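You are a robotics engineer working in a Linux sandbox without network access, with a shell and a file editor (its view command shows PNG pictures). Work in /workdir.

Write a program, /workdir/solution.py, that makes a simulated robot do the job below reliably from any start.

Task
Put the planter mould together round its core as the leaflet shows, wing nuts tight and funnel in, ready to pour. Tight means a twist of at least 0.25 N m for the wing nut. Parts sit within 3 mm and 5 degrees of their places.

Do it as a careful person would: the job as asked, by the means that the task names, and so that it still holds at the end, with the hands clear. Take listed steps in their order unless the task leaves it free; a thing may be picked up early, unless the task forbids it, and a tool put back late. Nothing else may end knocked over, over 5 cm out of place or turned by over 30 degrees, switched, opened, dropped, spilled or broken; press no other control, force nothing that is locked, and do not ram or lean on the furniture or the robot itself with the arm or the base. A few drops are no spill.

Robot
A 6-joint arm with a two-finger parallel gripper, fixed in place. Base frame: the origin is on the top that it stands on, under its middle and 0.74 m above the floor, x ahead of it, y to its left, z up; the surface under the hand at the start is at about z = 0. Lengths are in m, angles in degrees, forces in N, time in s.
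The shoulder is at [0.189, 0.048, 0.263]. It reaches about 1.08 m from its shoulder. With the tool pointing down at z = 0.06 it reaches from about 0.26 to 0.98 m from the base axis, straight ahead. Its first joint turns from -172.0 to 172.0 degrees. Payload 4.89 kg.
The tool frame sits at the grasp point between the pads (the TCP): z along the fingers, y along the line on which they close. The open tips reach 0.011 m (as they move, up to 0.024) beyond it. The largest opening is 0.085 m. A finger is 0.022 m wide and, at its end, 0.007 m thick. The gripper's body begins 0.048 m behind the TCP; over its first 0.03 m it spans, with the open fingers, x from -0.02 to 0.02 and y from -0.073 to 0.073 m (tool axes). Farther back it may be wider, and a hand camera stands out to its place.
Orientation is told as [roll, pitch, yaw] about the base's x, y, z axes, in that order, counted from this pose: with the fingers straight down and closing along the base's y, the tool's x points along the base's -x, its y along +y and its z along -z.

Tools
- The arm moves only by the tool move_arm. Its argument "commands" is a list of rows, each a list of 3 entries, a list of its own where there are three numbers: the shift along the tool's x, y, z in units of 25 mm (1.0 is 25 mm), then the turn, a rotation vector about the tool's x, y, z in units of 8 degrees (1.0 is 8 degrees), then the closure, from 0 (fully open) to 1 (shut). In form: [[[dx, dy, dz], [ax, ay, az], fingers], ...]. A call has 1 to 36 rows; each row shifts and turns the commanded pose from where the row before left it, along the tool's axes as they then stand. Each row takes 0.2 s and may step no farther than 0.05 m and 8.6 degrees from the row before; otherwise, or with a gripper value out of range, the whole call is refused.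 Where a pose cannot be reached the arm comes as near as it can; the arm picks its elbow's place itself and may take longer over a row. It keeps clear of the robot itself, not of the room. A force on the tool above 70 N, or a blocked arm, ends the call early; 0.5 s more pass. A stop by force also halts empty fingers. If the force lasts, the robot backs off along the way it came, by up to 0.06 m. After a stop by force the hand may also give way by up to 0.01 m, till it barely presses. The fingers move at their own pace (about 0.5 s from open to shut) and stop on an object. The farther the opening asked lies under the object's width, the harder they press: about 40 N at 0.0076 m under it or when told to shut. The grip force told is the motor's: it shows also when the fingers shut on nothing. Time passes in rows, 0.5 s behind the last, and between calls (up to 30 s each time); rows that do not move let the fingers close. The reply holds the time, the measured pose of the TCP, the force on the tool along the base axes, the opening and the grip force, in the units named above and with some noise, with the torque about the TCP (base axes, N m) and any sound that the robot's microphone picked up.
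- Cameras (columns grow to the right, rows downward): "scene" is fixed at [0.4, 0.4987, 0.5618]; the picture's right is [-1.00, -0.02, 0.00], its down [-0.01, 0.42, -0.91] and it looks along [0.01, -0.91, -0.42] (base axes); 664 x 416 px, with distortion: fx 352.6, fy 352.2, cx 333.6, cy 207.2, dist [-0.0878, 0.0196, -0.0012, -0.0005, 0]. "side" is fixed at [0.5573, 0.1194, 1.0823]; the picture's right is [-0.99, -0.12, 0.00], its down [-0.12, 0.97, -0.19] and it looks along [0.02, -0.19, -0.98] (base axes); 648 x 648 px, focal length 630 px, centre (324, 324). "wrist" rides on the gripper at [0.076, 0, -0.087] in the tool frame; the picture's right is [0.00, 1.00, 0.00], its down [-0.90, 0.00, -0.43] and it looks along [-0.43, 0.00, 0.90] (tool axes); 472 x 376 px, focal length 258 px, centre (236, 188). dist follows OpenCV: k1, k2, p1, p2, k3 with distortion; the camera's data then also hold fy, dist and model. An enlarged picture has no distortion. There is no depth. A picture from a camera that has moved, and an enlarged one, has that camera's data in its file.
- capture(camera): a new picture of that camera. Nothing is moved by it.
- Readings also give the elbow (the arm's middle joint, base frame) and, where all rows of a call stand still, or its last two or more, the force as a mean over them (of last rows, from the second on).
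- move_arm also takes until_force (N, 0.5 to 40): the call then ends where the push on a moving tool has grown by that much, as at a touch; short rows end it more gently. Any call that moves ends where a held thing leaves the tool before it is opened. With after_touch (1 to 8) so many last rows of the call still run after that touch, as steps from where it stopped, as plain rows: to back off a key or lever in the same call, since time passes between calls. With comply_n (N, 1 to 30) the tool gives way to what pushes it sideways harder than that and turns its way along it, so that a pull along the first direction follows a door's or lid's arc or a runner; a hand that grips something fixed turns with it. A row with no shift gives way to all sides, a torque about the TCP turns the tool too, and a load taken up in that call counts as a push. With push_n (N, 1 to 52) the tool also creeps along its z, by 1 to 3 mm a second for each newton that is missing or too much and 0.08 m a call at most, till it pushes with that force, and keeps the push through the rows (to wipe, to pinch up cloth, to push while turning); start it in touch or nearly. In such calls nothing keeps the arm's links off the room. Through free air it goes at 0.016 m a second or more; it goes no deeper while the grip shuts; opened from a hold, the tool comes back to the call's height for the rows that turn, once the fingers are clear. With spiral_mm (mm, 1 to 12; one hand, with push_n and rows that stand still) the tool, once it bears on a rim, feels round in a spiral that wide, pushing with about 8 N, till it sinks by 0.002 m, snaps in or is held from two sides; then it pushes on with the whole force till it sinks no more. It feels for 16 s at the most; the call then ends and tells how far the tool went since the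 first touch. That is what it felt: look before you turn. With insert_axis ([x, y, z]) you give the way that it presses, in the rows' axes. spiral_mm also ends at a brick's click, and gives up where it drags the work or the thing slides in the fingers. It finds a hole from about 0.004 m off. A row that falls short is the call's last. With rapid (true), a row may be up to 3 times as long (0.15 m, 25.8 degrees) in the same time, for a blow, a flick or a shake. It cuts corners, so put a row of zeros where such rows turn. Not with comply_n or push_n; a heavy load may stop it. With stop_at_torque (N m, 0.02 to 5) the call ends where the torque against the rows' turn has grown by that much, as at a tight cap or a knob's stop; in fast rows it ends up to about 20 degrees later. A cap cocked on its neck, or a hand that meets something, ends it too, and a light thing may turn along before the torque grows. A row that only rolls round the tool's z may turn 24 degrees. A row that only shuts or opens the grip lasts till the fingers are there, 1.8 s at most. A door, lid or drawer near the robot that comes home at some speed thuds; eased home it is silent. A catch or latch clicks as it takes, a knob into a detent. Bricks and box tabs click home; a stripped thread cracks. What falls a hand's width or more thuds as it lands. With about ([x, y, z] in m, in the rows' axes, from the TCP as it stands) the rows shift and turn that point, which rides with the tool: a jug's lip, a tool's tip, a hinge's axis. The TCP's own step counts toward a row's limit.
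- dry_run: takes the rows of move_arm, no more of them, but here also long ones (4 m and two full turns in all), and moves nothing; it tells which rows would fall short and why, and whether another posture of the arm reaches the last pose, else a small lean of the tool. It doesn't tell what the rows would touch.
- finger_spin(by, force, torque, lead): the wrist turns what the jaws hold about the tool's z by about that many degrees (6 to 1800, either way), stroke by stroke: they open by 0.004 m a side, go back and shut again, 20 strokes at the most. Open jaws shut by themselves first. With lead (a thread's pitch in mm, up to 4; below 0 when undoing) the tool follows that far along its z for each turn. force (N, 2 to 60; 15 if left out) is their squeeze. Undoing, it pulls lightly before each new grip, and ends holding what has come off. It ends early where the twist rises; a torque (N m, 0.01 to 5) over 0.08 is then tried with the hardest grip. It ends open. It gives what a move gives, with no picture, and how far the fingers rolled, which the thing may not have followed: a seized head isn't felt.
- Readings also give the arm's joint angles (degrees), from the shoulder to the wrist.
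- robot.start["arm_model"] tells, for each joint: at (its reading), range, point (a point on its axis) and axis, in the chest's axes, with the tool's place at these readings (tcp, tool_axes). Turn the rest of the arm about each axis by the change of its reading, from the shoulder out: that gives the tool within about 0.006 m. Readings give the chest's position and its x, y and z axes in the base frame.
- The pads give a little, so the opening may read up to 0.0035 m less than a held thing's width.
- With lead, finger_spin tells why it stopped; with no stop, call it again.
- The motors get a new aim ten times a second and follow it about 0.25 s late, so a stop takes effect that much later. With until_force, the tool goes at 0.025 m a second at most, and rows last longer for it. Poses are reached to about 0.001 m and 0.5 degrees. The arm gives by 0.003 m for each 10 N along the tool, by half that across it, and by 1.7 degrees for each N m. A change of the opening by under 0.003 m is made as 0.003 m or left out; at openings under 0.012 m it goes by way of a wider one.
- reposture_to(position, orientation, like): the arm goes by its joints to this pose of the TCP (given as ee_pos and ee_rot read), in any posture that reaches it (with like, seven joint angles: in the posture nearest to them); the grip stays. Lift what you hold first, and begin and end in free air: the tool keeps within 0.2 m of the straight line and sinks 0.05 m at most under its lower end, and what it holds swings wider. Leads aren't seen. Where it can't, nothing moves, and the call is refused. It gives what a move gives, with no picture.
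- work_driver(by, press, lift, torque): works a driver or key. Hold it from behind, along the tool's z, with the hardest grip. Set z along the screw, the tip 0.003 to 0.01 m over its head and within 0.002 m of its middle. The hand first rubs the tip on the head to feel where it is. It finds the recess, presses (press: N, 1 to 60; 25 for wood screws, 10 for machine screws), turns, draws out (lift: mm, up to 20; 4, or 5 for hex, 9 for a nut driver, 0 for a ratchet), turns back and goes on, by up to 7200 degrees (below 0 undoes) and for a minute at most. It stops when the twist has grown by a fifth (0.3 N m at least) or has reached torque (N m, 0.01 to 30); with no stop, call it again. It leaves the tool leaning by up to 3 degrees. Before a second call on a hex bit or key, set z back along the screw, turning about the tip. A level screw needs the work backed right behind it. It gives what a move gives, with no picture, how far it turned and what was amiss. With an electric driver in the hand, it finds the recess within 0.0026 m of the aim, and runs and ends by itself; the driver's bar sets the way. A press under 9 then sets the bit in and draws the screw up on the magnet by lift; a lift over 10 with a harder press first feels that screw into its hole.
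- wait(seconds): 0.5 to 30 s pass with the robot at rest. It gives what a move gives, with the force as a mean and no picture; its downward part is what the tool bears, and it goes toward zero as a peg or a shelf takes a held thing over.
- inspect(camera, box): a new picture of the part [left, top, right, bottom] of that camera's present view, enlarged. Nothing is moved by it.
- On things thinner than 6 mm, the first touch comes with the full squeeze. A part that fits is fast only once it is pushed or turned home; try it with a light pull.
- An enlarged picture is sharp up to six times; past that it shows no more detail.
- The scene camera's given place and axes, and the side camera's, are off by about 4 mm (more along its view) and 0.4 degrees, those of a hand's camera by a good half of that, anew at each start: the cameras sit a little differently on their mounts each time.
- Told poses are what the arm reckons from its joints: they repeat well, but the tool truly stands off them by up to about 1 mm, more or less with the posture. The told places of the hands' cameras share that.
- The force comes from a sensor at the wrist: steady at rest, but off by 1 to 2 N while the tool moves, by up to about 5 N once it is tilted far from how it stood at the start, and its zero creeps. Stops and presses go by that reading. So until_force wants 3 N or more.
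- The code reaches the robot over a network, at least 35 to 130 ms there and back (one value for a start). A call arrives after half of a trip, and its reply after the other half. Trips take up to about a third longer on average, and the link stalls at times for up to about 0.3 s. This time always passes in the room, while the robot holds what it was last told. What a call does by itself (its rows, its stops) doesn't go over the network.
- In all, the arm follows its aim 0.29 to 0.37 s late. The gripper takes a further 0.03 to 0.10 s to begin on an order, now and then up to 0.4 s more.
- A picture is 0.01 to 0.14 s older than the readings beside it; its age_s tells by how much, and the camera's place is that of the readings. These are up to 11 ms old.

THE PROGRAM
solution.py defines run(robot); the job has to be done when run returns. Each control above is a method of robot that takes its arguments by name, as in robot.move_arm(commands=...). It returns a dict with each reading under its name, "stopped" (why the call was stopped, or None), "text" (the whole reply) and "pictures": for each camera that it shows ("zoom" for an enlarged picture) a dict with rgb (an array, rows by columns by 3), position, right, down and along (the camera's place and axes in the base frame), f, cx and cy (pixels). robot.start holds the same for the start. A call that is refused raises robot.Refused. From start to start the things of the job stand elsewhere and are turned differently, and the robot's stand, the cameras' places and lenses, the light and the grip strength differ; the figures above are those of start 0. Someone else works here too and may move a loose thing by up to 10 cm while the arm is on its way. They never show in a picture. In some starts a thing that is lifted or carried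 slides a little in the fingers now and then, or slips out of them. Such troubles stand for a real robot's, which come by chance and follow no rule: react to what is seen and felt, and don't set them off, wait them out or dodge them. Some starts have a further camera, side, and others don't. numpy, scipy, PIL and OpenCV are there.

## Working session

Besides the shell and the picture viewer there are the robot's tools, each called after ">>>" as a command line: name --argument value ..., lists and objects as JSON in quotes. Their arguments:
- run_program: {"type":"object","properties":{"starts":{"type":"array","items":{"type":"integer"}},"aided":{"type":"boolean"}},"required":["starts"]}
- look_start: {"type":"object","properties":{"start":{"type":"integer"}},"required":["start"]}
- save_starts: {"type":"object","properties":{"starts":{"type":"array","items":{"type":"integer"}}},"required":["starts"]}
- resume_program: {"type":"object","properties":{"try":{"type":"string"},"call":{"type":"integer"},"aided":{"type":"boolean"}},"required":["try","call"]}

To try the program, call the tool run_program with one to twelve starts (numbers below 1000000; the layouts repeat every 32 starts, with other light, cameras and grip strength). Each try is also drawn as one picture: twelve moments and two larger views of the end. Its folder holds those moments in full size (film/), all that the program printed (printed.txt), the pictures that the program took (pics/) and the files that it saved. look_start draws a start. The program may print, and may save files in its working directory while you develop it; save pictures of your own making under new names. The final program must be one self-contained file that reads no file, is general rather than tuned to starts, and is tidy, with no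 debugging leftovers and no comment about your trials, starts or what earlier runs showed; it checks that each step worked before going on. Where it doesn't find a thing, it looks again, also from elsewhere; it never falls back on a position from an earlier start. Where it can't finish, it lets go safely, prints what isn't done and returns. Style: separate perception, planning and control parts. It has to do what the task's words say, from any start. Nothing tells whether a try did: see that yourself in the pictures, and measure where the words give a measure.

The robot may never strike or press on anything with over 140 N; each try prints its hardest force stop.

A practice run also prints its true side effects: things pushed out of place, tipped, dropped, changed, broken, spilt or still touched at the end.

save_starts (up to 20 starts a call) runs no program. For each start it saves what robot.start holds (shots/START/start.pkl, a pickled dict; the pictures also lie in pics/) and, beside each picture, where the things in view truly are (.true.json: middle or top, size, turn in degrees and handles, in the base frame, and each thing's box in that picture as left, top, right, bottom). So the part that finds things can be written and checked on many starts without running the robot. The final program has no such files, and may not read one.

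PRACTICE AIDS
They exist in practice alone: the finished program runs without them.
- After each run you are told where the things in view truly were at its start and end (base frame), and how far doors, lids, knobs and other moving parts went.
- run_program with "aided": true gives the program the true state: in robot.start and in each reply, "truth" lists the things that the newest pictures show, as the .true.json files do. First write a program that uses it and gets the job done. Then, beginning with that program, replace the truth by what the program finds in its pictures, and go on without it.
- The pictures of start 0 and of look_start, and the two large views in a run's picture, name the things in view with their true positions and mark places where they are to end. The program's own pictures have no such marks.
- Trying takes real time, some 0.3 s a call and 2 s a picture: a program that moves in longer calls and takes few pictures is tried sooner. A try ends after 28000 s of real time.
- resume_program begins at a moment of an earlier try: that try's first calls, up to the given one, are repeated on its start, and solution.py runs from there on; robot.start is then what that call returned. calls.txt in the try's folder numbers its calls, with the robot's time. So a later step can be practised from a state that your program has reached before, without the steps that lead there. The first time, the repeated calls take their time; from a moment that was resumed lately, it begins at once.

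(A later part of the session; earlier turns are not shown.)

View /workdir/v.png

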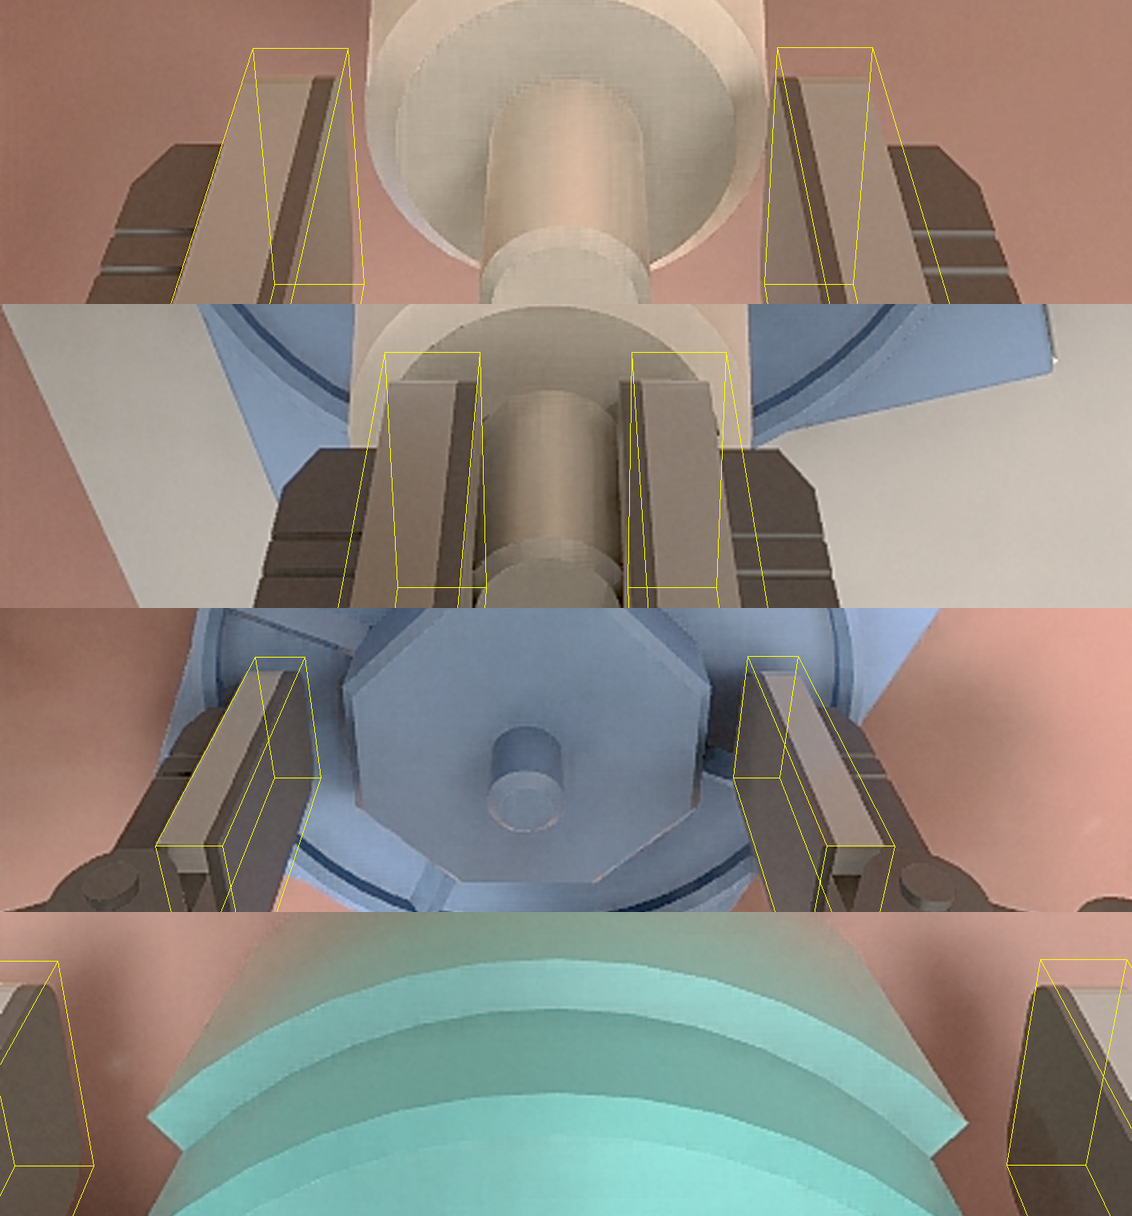

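```bash
cd /workdir && wc -l src/*.py dev/*.py && cat src/a_geometry.py src/b_parts.py
```

```text
  164 src/a_geometry.py
  142 src/b_parts.py
  235 src/c1_pictures.py
   81 src/d_kinematics.py
  142 src/e1_space.py
  171 src/e2_grasps.py
   27 src/e3_seats.py
   84 src/f_arm.py
   19 dev/collect.py
   54 dev/common.py
   79 dev/exp1.py
   19 dev/load.py
   60 dev/probe_base.py
   19 dev/probe_dry.py
    7 dev/run1.py
   80 dev/shapefit.py
   47 dev/shapes0.py
   50 dev/truthworld.py
 1480 total
import itertools
from functools import cached_property, lru_cache

import cv2
import numpy as np
from scipy.sparse.csgraph import dijkstra
from scipy.spatial import cKDTree
from scipy.spatial.transform import Rotation

MM = 1e-3
UP = np.array([0.0, 0.0, 1.0])


# ======================================================================================
# Geometry: rigid transforms and triangle meshes
# ======================================================================================

def unit(v):
    return v / np.maximum(np.linalg.norm(v, axis=-1, keepdims=True), 1e-12)


def cross(a, b):
    return np.array([a[1] * b[2] - a[2] * b[1], a[2] * b[0] - a[0] * b[2], a[0] * b[1] - a[1] * b[0]])


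def frame(rot=None, pos=(0.0, 0.0, 0.0)):
    T = np.eye(4)
    if rot is not None:
        T[:3, :3] = rot
    T[:3, 3] = pos
    return T


def shift(x=0.0, y=0.0, z=0.0):
    return frame(pos=(x, y, z))


def turn(axis, degrees):
    c, s = np.cos(np.radians(degrees)), np.sin(np.radians(degrees))
    i, j = {"x": (1, 2), "y": (2, 0), "z": (0, 1)}[axis]
    T = np.eye(4)
    T[i, i], T[i, j], T[j, i], T[j, j] = c, -s, s, c
    return T


def twist(x):
    """The transform with shift x[:3] and rotation vector x[3:6]."""
    return frame(cv2.Rodrigues(np.asarray(x[3:6], float))[0], x[:3])


def inverse(T):
    return frame(T[:3, :3].T, -T[:3, :3].T @ T[:3, 3])


def apply(T, points):
    return points @ T[:3, :3].T + T[:3, 3]


def nudged(T, x):
    """T shifted by x[:3] and turned by x[3:6] about its own origin, in the outer axes."""
    return frame(twist(x)[:3, :3] @ T[:3, :3], T[:3, 3] + x[:3])


def rotation_vector(rot):
    return Rotation.from_matrix(rot[:3, :3]).as_rotvec()


def gap(A, B):
    """Distance (m) and angle (degrees) between two poses."""
    cosine = (np.trace(A[:3, :3].T @ B[:3, :3]) - 1) / 2
    return np.linalg.norm(A[:3, 3] - B[:3, 3]), np.degrees(np.arccos(np.clip(cosine, -1, 1)))


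def angle_between(a, b):
    return np.degrees(np.arccos(np.clip(unit(a) @ unit(b), -1, 1)))


def heading(v):
    return np.degrees(np.arctan2(v[1], v[0]))


def wrap(degrees, period=360.0):
    return (degrees + period / 2) % period - period / 2


def straight(start, end, step=0.03, degrees=7.0):
    """Evenly spaced poses along the straight way from start (left out) to end."""
    distance, angle = gap(start, end)
    count = max(1, int(np.ceil(max(distance / step, angle / degrees))))
    x = np.r_[end[:3, 3] - start[:3, 3], rotation_vector(end @ inverse(start))]
    return [nudged(start, x * k / count) for k in range(1, count + 1)]


class Mesh:
    """Closed triangle surfaces, with the edges that can show in a picture."""

    def __init__(self, solids):
        vertices, faces, count = [], [], 0
        for v, f in solids:
            _, first, index = np.unique(np.round(v, 7) + 0.0, axis=0, return_index=True, return_inverse=True)
            f = first[index.ravel()][f]
            f = f[(f[:, 0] != f[:, 1]) & (f[:, 1] != f[:, 2]) & (f[:, 0] != f[:, 2])]
            if np.sum(v[f[:, 0]] * np.cross(v[f[:, 1]], v[f[:, 2]])) < 0:
                f = f[:, ::-1]
            vertices.append(v)
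            faces.append(f + count)
            count += len(v)
        self.vertices, self.faces = np.vstack(vertices), np.vstack(faces)
        self.triangles = self.vertices[self.faces]
        a, b, c = self.triangles.transpose(1, 0, 2)
        self.normals = unit(np.cross(b - a, c - a) * 1e6)
        pairs = np.sort(self.faces[:, [[0, 1], [1, 2], [2, 0]]].reshape(-1, 2), axis=1)
        order = np.lexsort(pairs.T)
        twin = np.flatnonzero(np.all(pairs[order[1:]] == pairs[order[:-1]], axis=1))
        self.edges = pairs[order[twin]]
        self.sides = np.stack([order[twin], order[twin + 1]], axis=1) // 3
        self.crease = np.sum(self.normals[self.sides[:, 0]] * self.normals[self.sides[:, 1]], axis=1) < 0.9

    def facing(self, eye):
        return np.sum(self.normals * (eye - self.triangles[:, 0]), axis=1) > 0

    def hides(self, eye, points):
        """Whether the mesh lies between the eye and each point (both in the mesh's frame)."""
        a, b, c = (self.triangles[self.facing(eye)] - eye).transpose(1, 0, 2)
        rays = points - eye
        rays = (rays - unit(rays) * 0.4 * MM).astype(np.float32)
        hit = np.ones((len(rays), len(a)), bool)
        for p, q in ((a, b), (b, c), (c, a)):
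            hit &= rays @ unit(np.cross(p, q) * 1e6).T.astype(np.float32) < -2e-7
        normal = unit(np.cross(b - a, c - a) * 1e6)
        hit &= rays @ normal.T.astype(np.float32) < np.sum(normal * a, axis=1)
        return hit.any(axis=1)


def sweep(sections, closed):
    """The solid through a series of outlines (sections x corners x 3), as a ring or with capped ends."""
    m, n = sections.shape[:2]
    i, j = np.meshgrid(np.arange(m if closed else m - 1), np.arange(n), indexing="ij")
    a, b, c, d = i * n + j, i * n + (j + 1) % n, (i + 1) % m * n + (j + 1) % n, (i + 1) % m * n + j
    faces = [np.stack(f, axis=-1).reshape(-1, 3) for f in ((a, b, c), (a, c, d))]
    if not closed:
        fan = np.array([(0, k + 1, k) for k in range(1, n - 1)])
        faces += [fan, fan[:, ::-1] + (m - 1) * n]
    return sections.reshape(-1, 3), np.vstack(faces)


def lathe(profile, steps, at=(0.0, 0.0), phase=0.0):
    """The solid of revolution of a closed (radius, height) outline given in mm."""
    r, z = np.array(profile, float).T
    angle = np.radians(phase) + np.arange(steps)[:, None] * 2 * np.pi / steps
    return sweep(np.stack([at[0] + r * np.cos(angle), at[1] + r * np.sin(angle), z + 0 * angle], axis=-1) * MM, True)


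def slab(outline, low, high):
    """The prism over a convex (x, y) outline, in mm."""
    return sweep(np.array([[(x, y, z) for x, y in outline] for z in (low, high)], float) * MM, False)


def rectangle(half_x, half_y):
    return [(half_x, half_y), (-half_x, half_y), (-half_x, -half_y), (half_x, -half_y)]


def moved(solid, T):
    return apply(T, solid[0]), solid[1]


# ======================================================================================
# The parts of the mould and the hand (dimensions in mm, origins at the bottom)
# ======================================================================================

def plate_solids(steps):
    rings = [((110, 75), 0), ((110, 75), 20), ((51.1, 51.1), 20), ((50.9, 50.9), 16)]
    body = sweep(np.array([[(x, y, z) for x, y in rectangle(*half)] for half, z in rings]) * MM, False)
    stud = [(0, 20), (8, 20), (8, 107.2), (4, 107.2), (4, 130), (3, 132.7), (0, 132.7)]
    return [body] + [lathe(stud, steps // 2, at=(x, 0)) for x in (-80, 80)]


def foot_solids(steps):
    rib = sweep(np.array([[(x, -3, 8), (x, 3, 8), (x, 0, 11)] for x in (26, 47)]) * MM, False)
    return [slab(rectangle(50, 50), 0, 7.9),
            lathe([(46.8, 8), (49.9, 8), (49.9, 12), (48.3, 12), (46.8, 10.4)], steps),
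            lathe([(0, 8), (27.2, 8), (27.2, 20.5), (25.6, 22), (0, 22)], 8),
            lathe([(0, 22), (5, 22), (5, 31.5), (3.5, 33), (0, 33)], steps // 2)] + [
        moved(rib, turn("z", angle)) for angle in (0, 90, 180, 270)]


def core_solids(steps):
    return [lathe([(0, 0), (19, 0), (16.2, 37), (13.5, 40), (6, 40), (6, 59), (5, 60), (0, 60)], steps)]


def side_solids(steps):
    """A quarter of the wall; the mould's axis lies SIDE_RADIUS behind its origin."""
    sections = []
    for share, end in [(-1, True)] + [(s, False) for s in np.linspace(-1, 1, steps // 4 + 1)] + [(1, True)]:
        corners = []
        for radius, z in [(27.6, 0), (46, 0), (46, 48), (42, 48), (42, 64), (40, 66), (27.6, 66)]:
            angle = share * (np.pi / 4 - (0.2 if end else 3.4) / radius)
            if radius < 30:
                radius *= np.cos(np.pi / 8) / np.cos(abs(angle) - np.pi / 8)
            corners.append((radius * np.cos(angle) - SIDE_RADIUS, radius * np.sin(angle), max(z, 3.2 * end)))
        sections.append(corners)
    return [sweep(np.array(sections) * MM, False)]


def collar_solids(steps):
    return [lathe([(44.1, 0), (48, 0), (48, 34), (44.1, 34), (42.6, 32.5), (42.6, 1.5)], steps)]


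def bar_solids(steps):
    def with_hole(x, radius, left, right):
        angle = np.arange(steps // 2) * 4 * np.pi / steps
        way = np.stack([np.cos(angle), np.sin(angle)], axis=1)
        border = way / np.abs(way).max(axis=1, keepdims=True)
        border = np.stack([np.interp(border[:, 0], [-1, 1], [left, right]), 16.85 * border[:, 1]], axis=1)
        hole, mouth = way * radius + (x, 0), way * (radius + 1.5) + (x, 0)
        rings = [(border, 0), (border, 13.85), (mouth, 13.85), (hole, 12.4), (hole, 1.5), (mouth, 0)]
        return np.stack([np.c_[ring, np.full(len(ring), z)] for ring, z in rings], axis=1) * MM

    thirds = [(-80, 4.5, -97.85, -40), (0, 7.7, -40, 40), (80, 4.5, 40, 97.85)]
    solids = [sweep(with_hole(*third), True) for third in thirds]
    vertices = np.vstack([v for v, _ in solids])
    faces = np.vstack([f + k * len(solids[0][0]) for k, (_, f) in enumerate(solids)])
    seam = np.all(np.isclose(np.abs(vertices[faces][..., 0]), 40 * MM), axis=1) & (np.ptp(vertices[faces][..., 0], axis=1) < MM)
    return [(vertices, faces[~seam])]


def nut_solids(steps):
    outline = [(7, 2.4), (20.2, 7.2), (21, 9), (21, 19.6), (19.9, 21.8), (16.7, 23), (11.9, 21.9), (7, 11)]
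    wing = moved(slab(outline, -1.9, 1.9), turn("x", 90))
    hub = lathe([(5.3, 0), (9.5, 0), (8.1, 13), (4.7, 13), (4.1, 1.2)], steps // 2)
    return [hub, wing, moved(wing, turn("z", 180))]


def funnel_solids(steps):
    return [lathe([(4.7, 0), (6.3, 0), (7.3, 1), (7.3, 13.5), (10.7, 13.5), (26, 36), (26, 48), (24, 48), (24, 36.7),
                   (4.7, 13.7)], steps)]


def surface_points(mesh, spacing):
    """Points that cover a mesh, about one in each cube of the given size."""
    points = []
    for a, b, c in mesh.triangles:
        u, v = (np.linspace(0, 1, int(1.5 * np.linalg.norm(edge) / spacing) + 2) for edge in (b - a, c - b))
        points.append((a + u[:, None, None] * (b - a + v[None, :, None] * (c - b))).reshape(-1, 3))
    points = np.vstack([mesh.vertices] + points)
    return points[np.unique(np.floor(points / spacing), axis=0, return_index=True)[1]]


class Kind:
    """A kind of part: its shape, its colour, the ways it can lie (upright first) and its symmetry."""

    def __init__(self, name, colour, solids, tilts, period, count=1):
        self.name, self.colour, self.period, self.count = name, colour, period, count
        self.mesh, self.rough = Mesh(solids(64)), Mesh(solids(16))
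        self.points = surface_points(Mesh(solids(32)), (6 if name == "plate" else 3) * MM)
        low, high = self.mesh.vertices.min(axis=0), self.mesh.vertices.max(axis=0)
        self.centre = (low + high) / 2
        self.radius = np.linalg.norm(self.mesh.vertices - self.centre, axis=1).max()
        self.rests = []
        for tilt in tilts:
            centre = apply(tilt, self.centre)
            self.rests.append(shift(-centre[0], -centre[1], -apply(tilt, self.mesh.vertices)[:, 2].min()) @ tilt)

    def lying(self, rest, x, y, yaw):
        return shift(x, y) @ turn("z", yaw) @ self.rests[rest]


SIDE_RADIUS = 33.0
UPRIGHT, INVERTED = np.eye(4), turn("x", 180)
PLATE = Kind("plate", "grey", plate_solids, [UPRIGHT], 180)
FOOT = Kind("foot piece", "blue", foot_solids, [UPRIGHT], 90)
CORE = Kind("core", "grey", core_solids, [UPRIGHT, turn("x", 94.3)], 0)
SIDE = Kind("side piece", "teal", side_solids, [UPRIGHT, turn("y", -90), turn("y", 90), INVERTED], 360, count=4)
COLLAR = Kind("collar", "orange", collar_solids, [UPRIGHT, turn("x", 90)], 0)
BAR = Kind("clamp bar", "yellow", bar_solids, [UPRIGHT, turn("x", 90)], 180)
NUT = Kind("wing nut", "yellow", nut_solids, [UPRIGHT, turn("x", 96.6)], 180, count=2)
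FUNNEL = Kind("funnel", "yellow", funnel_solids, [UPRIGHT, turn("x", 62.6), INVERTED], 0)
KINDS = [PLATE, FOOT, CORE, SIDE, COLLAR, BAR, NUT, FUNNEL]

FULL_OPENING, PAD_HALF = 0.0853, 0.011


def finger_reach(opening):
    """How far the finger tips stand beyond the TCP at an opening."""
    return np.sqrt(0.0572 ** 2 - (opening / 2 - 0.0053) ** 2) - 0.0325


@lru_cache(maxsize=64)
def hand_boxes(opening):
    """The hand as boxes in the tool frame: (lowest corners, highest corners). The first two are the fingers."""
    y, tip = opening / 2 / MM, finger_reach(opening) / MM
    paired = [((-11, y, tip - 38), (11, y + 7.2, tip)),
              ((-14, y + 6, tip - 38), (14, y + 14, tip - 30)),
              ((-20, y + 1, tip - 56), (20, y + 31, tip - 38)),
              ((-20, 0, -94), (20, 62 + 0.27 * y, tip - 56))]
    boxes = []
    for (x0, y0, z0), (x1, y1, z1) in paired:
        boxes += [((x0, y0, z0), (x1, y1, z1)), ((x0, -y1, z0), (x1, -y0, z1))]
    boxes += [((-20, -35, -90), (20, 35, -48)), ((-38, -38, -135), (38, 38, -84)), ((-57, -19, -114), (-35, 19, -72)),
              ((38, -7, -125), (70, 7, -96)), ((64, -16, -114), (97, 16, -74))]
    return np.array(boxes).transpose(1, 0, 2) * MM


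def box_corners(low, high):
    pick = np.array(list(itertools.product((0, 1), repeat=3)))
    return low[:, None] + pick * (high - low)[:, None]
```

```bash
cd /workdir && cat src/c1_pictures.py
```

```text
class Part:
    """A part and where it is believed to be."""

    def __init__(self, kind, pose):
        self.kind, self.pose = kind, pose

    @property
    def centre(self):
        return apply(self.pose, self.kind.centre)

    @property
    def points(self):
        return apply(self.pose, self.kind.points)


# ======================================================================================
# Perception: pictures
# ======================================================================================

EDGE_BINS = 12


class Picture:
    """A picture and its camera. The lens holds that camera's corrections: shift, turn and focal length."""

    def __init__(self, data, lens, mount=None, opening=None):
        self.rgb, self.f, self.lens, self.opening = data["rgb"], data["f"], lens, opening
        self.size = np.array(self.rgb.shape[1::-1])
        self.centre = np.array([data["cx"], data["cy"]]) - 0.5
        u, _, vt = np.linalg.svd(np.stack([data["right"], data["down"], data["along"]], axis=1))
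        self.told = frame(u @ vt, data["position"])
        self.tool = None if mount is None else self.told @ inverse(mount)

    @property
    def eye(self):
        return apply(self.told, self.lens[:3])

    def pixels(self, points, change=0.0):
        lens = self.lens + change
        p = apply(inverse(self.told @ twist(lens)), points)
        return self.centre + self.f * (1 + lens[6]) * p[..., :2] / np.maximum(p[..., 2:], MM)

    def contains(self, pixels, border=0):
        return np.all((pixels >= border) & (pixels <= self.size - 1 - border), axis=-1)

    def ground(self, pixel, height):
        """Where a pixel's ray meets a level plane; None if it does not."""
        ray = (self.told @ twist(self.lens))[:3, :3] @ np.r_[(pixel - self.centre) / (self.f * (1 + self.lens[6])), 1]
        return self.eye + ray * (height - self.eye[2]) / ray[2] if ray[2] < -0.1 else None

    def behind_hand(self, points):
        if self.tool is None:
            return np.zeros(len(points), bool)
        low, high = hand_boxes(self.opening)[:, :-2]
        eye, points = apply(inverse(self.tool), self.eye), apply(inverse(self.tool), points)
        rays = (points - eye)[:, None] + 1e-12
        a, b = (low - eye) / rays, (high - eye) / rays
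        near, far = np.minimum(a, b).max(axis=2), np.maximum(a, b).min(axis=2)
        return np.any((near < far) & (near < 1) & (far > 0), axis=1)

    def hand_mask(self):
        mask = np.zeros(self.rgb.shape[:2], np.uint8)
        if self.tool is not None:
            low, high = hand_boxes(self.opening)[:, :-4]
            for corners in box_corners(low - MM, high + MM):
                outline = np.clip(self.pixels(apply(self.tool, corners)), -3e4, 3e4)
                cv2.fillConvexPoly(mask, cv2.convexHull(np.rint(outline).astype(np.int32)), 1)
        return mask > 0

    def silhouette(self, part, scale=1.0):
        mesh, mask = part.kind.rough, np.zeros(np.rint(self.size[::-1] * scale).astype(int), np.uint8)
        corners = np.clip((self.pixels(apply(part.pose, mesh.vertices)) + 0.5) * scale - 0.5, -3e4, 3e4)
        front = mesh.faces[mesh.facing(apply(inverse(part.pose), self.eye))]
        for triangle in np.rint(corners * 4).astype(np.int32)[front]:
            cv2.fillConvexPoly(mask, triangle, 1, shift=2)
        return mask > 0

    @cached_property
    def tone(self):
        return cv2.GaussianBlur(16 * np.sqrt(self.rgb.astype(np.float32)), (0, 0), 1.0)

    @cached_property
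    def gradient(self):
        """Strength and direction of the colour gradient, and the least strength that stands out from the grain."""
        gx, gy = (cv2.Sobel(self.tone, cv2.CV_32F, *order) / 8 for order in ((1, 0), (0, 1)))
        xx, yy, xy = (gx * gx).sum(axis=2), (gy * gy).sum(axis=2), (gx * gy).sum(axis=2)
        strength = np.sqrt((xx + yy + np.hypot(xx - yy, 2 * xy)) / 2)
        return strength, np.arctan2(2 * xy, xx - yy) / 2, max(1.0, 2.5 * float(np.percentile(strength, 40)))

    @cached_property
    def edge_distance(self):
        """For each direction, the distance from every pixel to the nearest edge that faces that way."""
        strength, angle, floor = self.gradient
        dx, dy = ((100 * strength * along(angle)).astype(np.int16) for along in (np.cos, np.sin))
        edges = cv2.Canny(dx, dy, 100 * floor, 150 * floor, L2gradient=True) > 0
        maps = []
        for k in range(EDGE_BINS):
            alike = edges & (np.abs(wrap(np.degrees(angle) - k * 180 / EDGE_BINS, 180)) < 200 / EDGE_BINS)
            maps.append(cv2.distanceTransform((~alike).astype(np.uint8), cv2.DIST_L2, 3))
        return np.minimum(np.stack(maps) * 4, 255).astype(np.uint8)

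    def distance_to_edge(self, pixels, normals):
        bins = np.rint(np.arctan2(normals[:, 1], normals[:, 0]) * EDGE_BINS / np.pi).astype(int) % EDGE_BINS
        x, y = (np.clip(pixels[..., k] + 0.5, 0, self.size[k] - 1).astype(np.int32) for k in (0, 1))
        return self.edge_distance[bins, y, x] * np.float32(0.25)

    def edges_across(self, pixels, normals, reach, count=3):
        """Offsets and weights of the strongest edges along each normal, to a fraction of a pixel."""
        steps, colours = np.arange(-reach - 1.5, reach + 1.51, 0.5), 0.0
        for aside in (-2, 0, 2):
            at = (pixels + aside * normals[:, ::-1] * (-1, 1))[:, None] + steps[:, None] * normals[:, None]
            colours = colours + cv2.remap(self.tone, at.astype(np.float32), None, cv2.INTER_CUBIC,
                                          borderMode=cv2.BORDER_REPLICATE) / 3
        strength = np.linalg.norm(colours[:, 2:] - colours[:, :-2], axis=2) / self.gradient[2]
        a, b, c = strength[:, :-2], strength[:, 1:-1], strength[:, 2:]
        offsets = steps[2:-2] + 0.25 * (a - c) / np.minimum(a - 2 * b + c, -1e-6)
        weights = np.where((b > a) & (b >= c) & (b > 0.8), b / (b + 3), 0)
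        best = np.argsort(-weights, axis=1)[:, :count]
        return np.take_along_axis(offsets, best, 1), np.take_along_axis(weights, best, 1)


# ======================================================================================
# Perception: fitting the parts' edges to pictures
# ======================================================================================

def leeway(x, y, z, roll, pitch, yaw):
    """How far a pose may be off, given in mm and degrees."""
    return np.r_[np.array([x, y, z]) * MM, np.radians([roll, pitch, yaw])]


def visible_edges(picture, parts, others, most=500):
    """Points on those edges of the parts that show in the picture, and the edges' normals there."""
    starts, ends = [], []
    for part in parts:
        mesh = part.kind.mesh
        front = mesh.facing(apply(inverse(part.pose), picture.eye))[mesh.sides]
        edges = mesh.edges[(front[:, 0] != front[:, 1]) | (mesh.crease & front.any(axis=1))]
        a, b = (apply(part.pose, mesh.vertices[edges[:, k]]) for k in (0, 1))
        pieces = np.ceil(np.linalg.norm(b - a, axis=1) / (4 * MM)).astype(int)
        which = np.repeat(np.arange(len(a)), pieces)
        step = ((b - a) / np.maximum(pieces, 1)[:, None])[which]
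        starts.append(a[which] + step * (np.arange(len(which)) - (np.cumsum(pieces) - pieces)[which])[:, None])
        ends.append(starts[-1] + step)
    a, b = np.vstack(starts), np.vstack(ends)
    way = picture.pixels(b) - picture.pixels(a)
    length = np.linalg.norm(way, axis=1) * picture.contains(picture.pixels((a + b) / 2), -20)
    run = np.cumsum(length)
    marks = np.arange(1.0, run[-1], max(3.0, run[-1] / (2 * most)))
    which = np.searchsorted(run, marks)
    points = b[which] + (a - b)[which] * ((run[which] - marks) / length[which])[:, None]
    shown = picture.contains(picture.pixels(points), 4) & ~picture.behind_hand(points)
    rays = unit(points - picture.eye)
    for part in [*parts, *others]:
        near = shown & (np.linalg.norm(np.cross(rays, part.centre - picture.eye), axis=1) < part.kind.radius)
        if near.any():
            local = inverse(part.pose)
            shown[near] = ~part.kind.mesh.hides(apply(local, picture.eye), apply(local, points[near]))
    return points[shown], unit(way[which][shown])[:, ::-1] * (-1, 1)


class Fit:
    """The rigid motion that lays some parts' edges best on the pictures' edges.

    spread: the leeway of that motion in the frame `about`; others: parts that may hide these;
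    lens_spread: the leeway of the camera's corrections, where these are to be found too.
    """

    def __init__(self, parts, pictures, spread, others=(), about=None, lens_spread=np.zeros(7)):
        self.parts, self.pictures, self.others = parts, pictures, others
        self.about = shift(*parts[0].centre) if about is None else about
        spread = np.r_[spread, lens_spread]
        self.scale = np.diag(spread)[:, spread > 0]
        self.x = np.zeros(self.scale.shape[1])
        self.score, self.doubt = 0.0, spread[:6]
        for stage, reach in ((self._search, 1.0), (self._search, 0.25), (self._refine, 4.0), (self._refine, 2.5)):
            views = self._views()
            if sum(len(view[1]) for view in views) < 20:
                self.score = 0.0
                break
            stage(views, reach)
        self.motion, self.lens_change = self._motion(self.x), (self.scale @ self.x)[6:]
        self.poses = [self.motion @ part.pose for part in parts]

    def _motion(self, x):
        return self.about @ twist(self.scale @ x) @ inverse(self.about)

    def _views(self):
        """For each picture: the edge points' pixels, their normals, and how the pixels move with the unknowns."""
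        motion, views = self._motion(self.x), []
        parts = [Part(part.kind, motion @ part.pose) for part in self.parts]
        for picture in self.pictures:
            points, normals = visible_edges(picture, parts, self.others)
            if len(points):
                points = apply(inverse(motion), points)
                at = [picture.pixels(apply(self._motion(x), points), (self.scale @ x)[6:])
                      for x in [self.x, *(self.x + 0.01 * np.eye(len(self.x)))]]
                views.append((picture, at[0], normals, 100 * np.stack([u - at[0] for u in at[1:]], axis=2)))
        return views

    def _search(self, views, reach):
        """Random search, ever closer round the best steps so far."""
        thin = 1 + sum(len(view[1]) for view in views) // 250
        views = [(picture, *(a[::thin].astype(np.float32) for a in arrays)) for picture, *arrays in views]
        slopes = np.vstack([np.einsum("ij,ijk->ik", normals, slope) for _, _, normals, slope in views])
        effect, axes = np.linalg.eigh(slopes.T @ slopes / len(slopes))
        effect = np.sqrt(np.maximum(effect, 1e-9))
        random, best = np.random.default_rng(0), np.zeros((1, len(self.x)))
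        for blur in np.geomspace(max(1.5 * reach * effect.max(), 2.0), 0.7, 6):
            noise = random.standard_normal((1200, len(self.x))) * np.minimum(1.2 * reach, blur / effect) @ axes.T
            steps = np.vstack([best, best[np.arange(1200) % len(best)] + noise]).astype(np.float32)
            tolerance, cost = np.float32(1.5 + 0.4 * blur), 0.0
            for picture, pixels, normals, slope in views:
                moved_to = pixels + (steps @ slope.reshape(-1, len(self.x)).T).reshape(len(steps), -1, 2)
                cost = cost + np.minimum(picture.distance_to_edge(moved_to, normals) / tolerance, 1).sum(axis=1)
            cost = cost / len(slopes) + 0.004 * np.sum((self.x + steps) ** 2, axis=1)
            best = steps[np.argsort(cost)[:24]]
        self.x = self.x + best[0]

    def _refine(self, views, reach):
        """Robust least squares on the edges near by."""
        slopes = np.vstack([np.einsum("ij,ijk->ik", normals, slope) for _, _, normals, slope in views])
        found = [picture.edges_across(pixels, normals, reach) for picture, pixels, normals, _ in views]
        offsets, strengths = (np.vstack(column) for column in zip(*found))
        step = np.zeros(len(self.x))
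        for blur in np.geomspace(0.6 * reach, 0.35 * reach, 6):
            weights = strengths * np.exp(-0.5 * ((offsets - (slopes @ step)[:, None]) / blur) ** 2)
            weights *= 0.1 / blur ** 2 / (weights.sum(axis=1, keepdims=True) + 0.1)
            information = slopes.T @ (slopes * weights.sum(axis=1, keepdims=True)) + np.eye(len(step))
            step = np.linalg.solve(information, slopes.T @ (weights * offsets).sum(axis=1) - self.x)
        self.x = self.x + step
        self.doubt = np.sqrt(np.diag(self.scale @ np.linalg.inv(information) @ self.scale.T))[:6]
        self.score = np.mean(np.concatenate([picture.distance_to_edge(pixels + slope @ step, normals) < 1.6
                                             for picture, pixels, normals, slope in views]))
```

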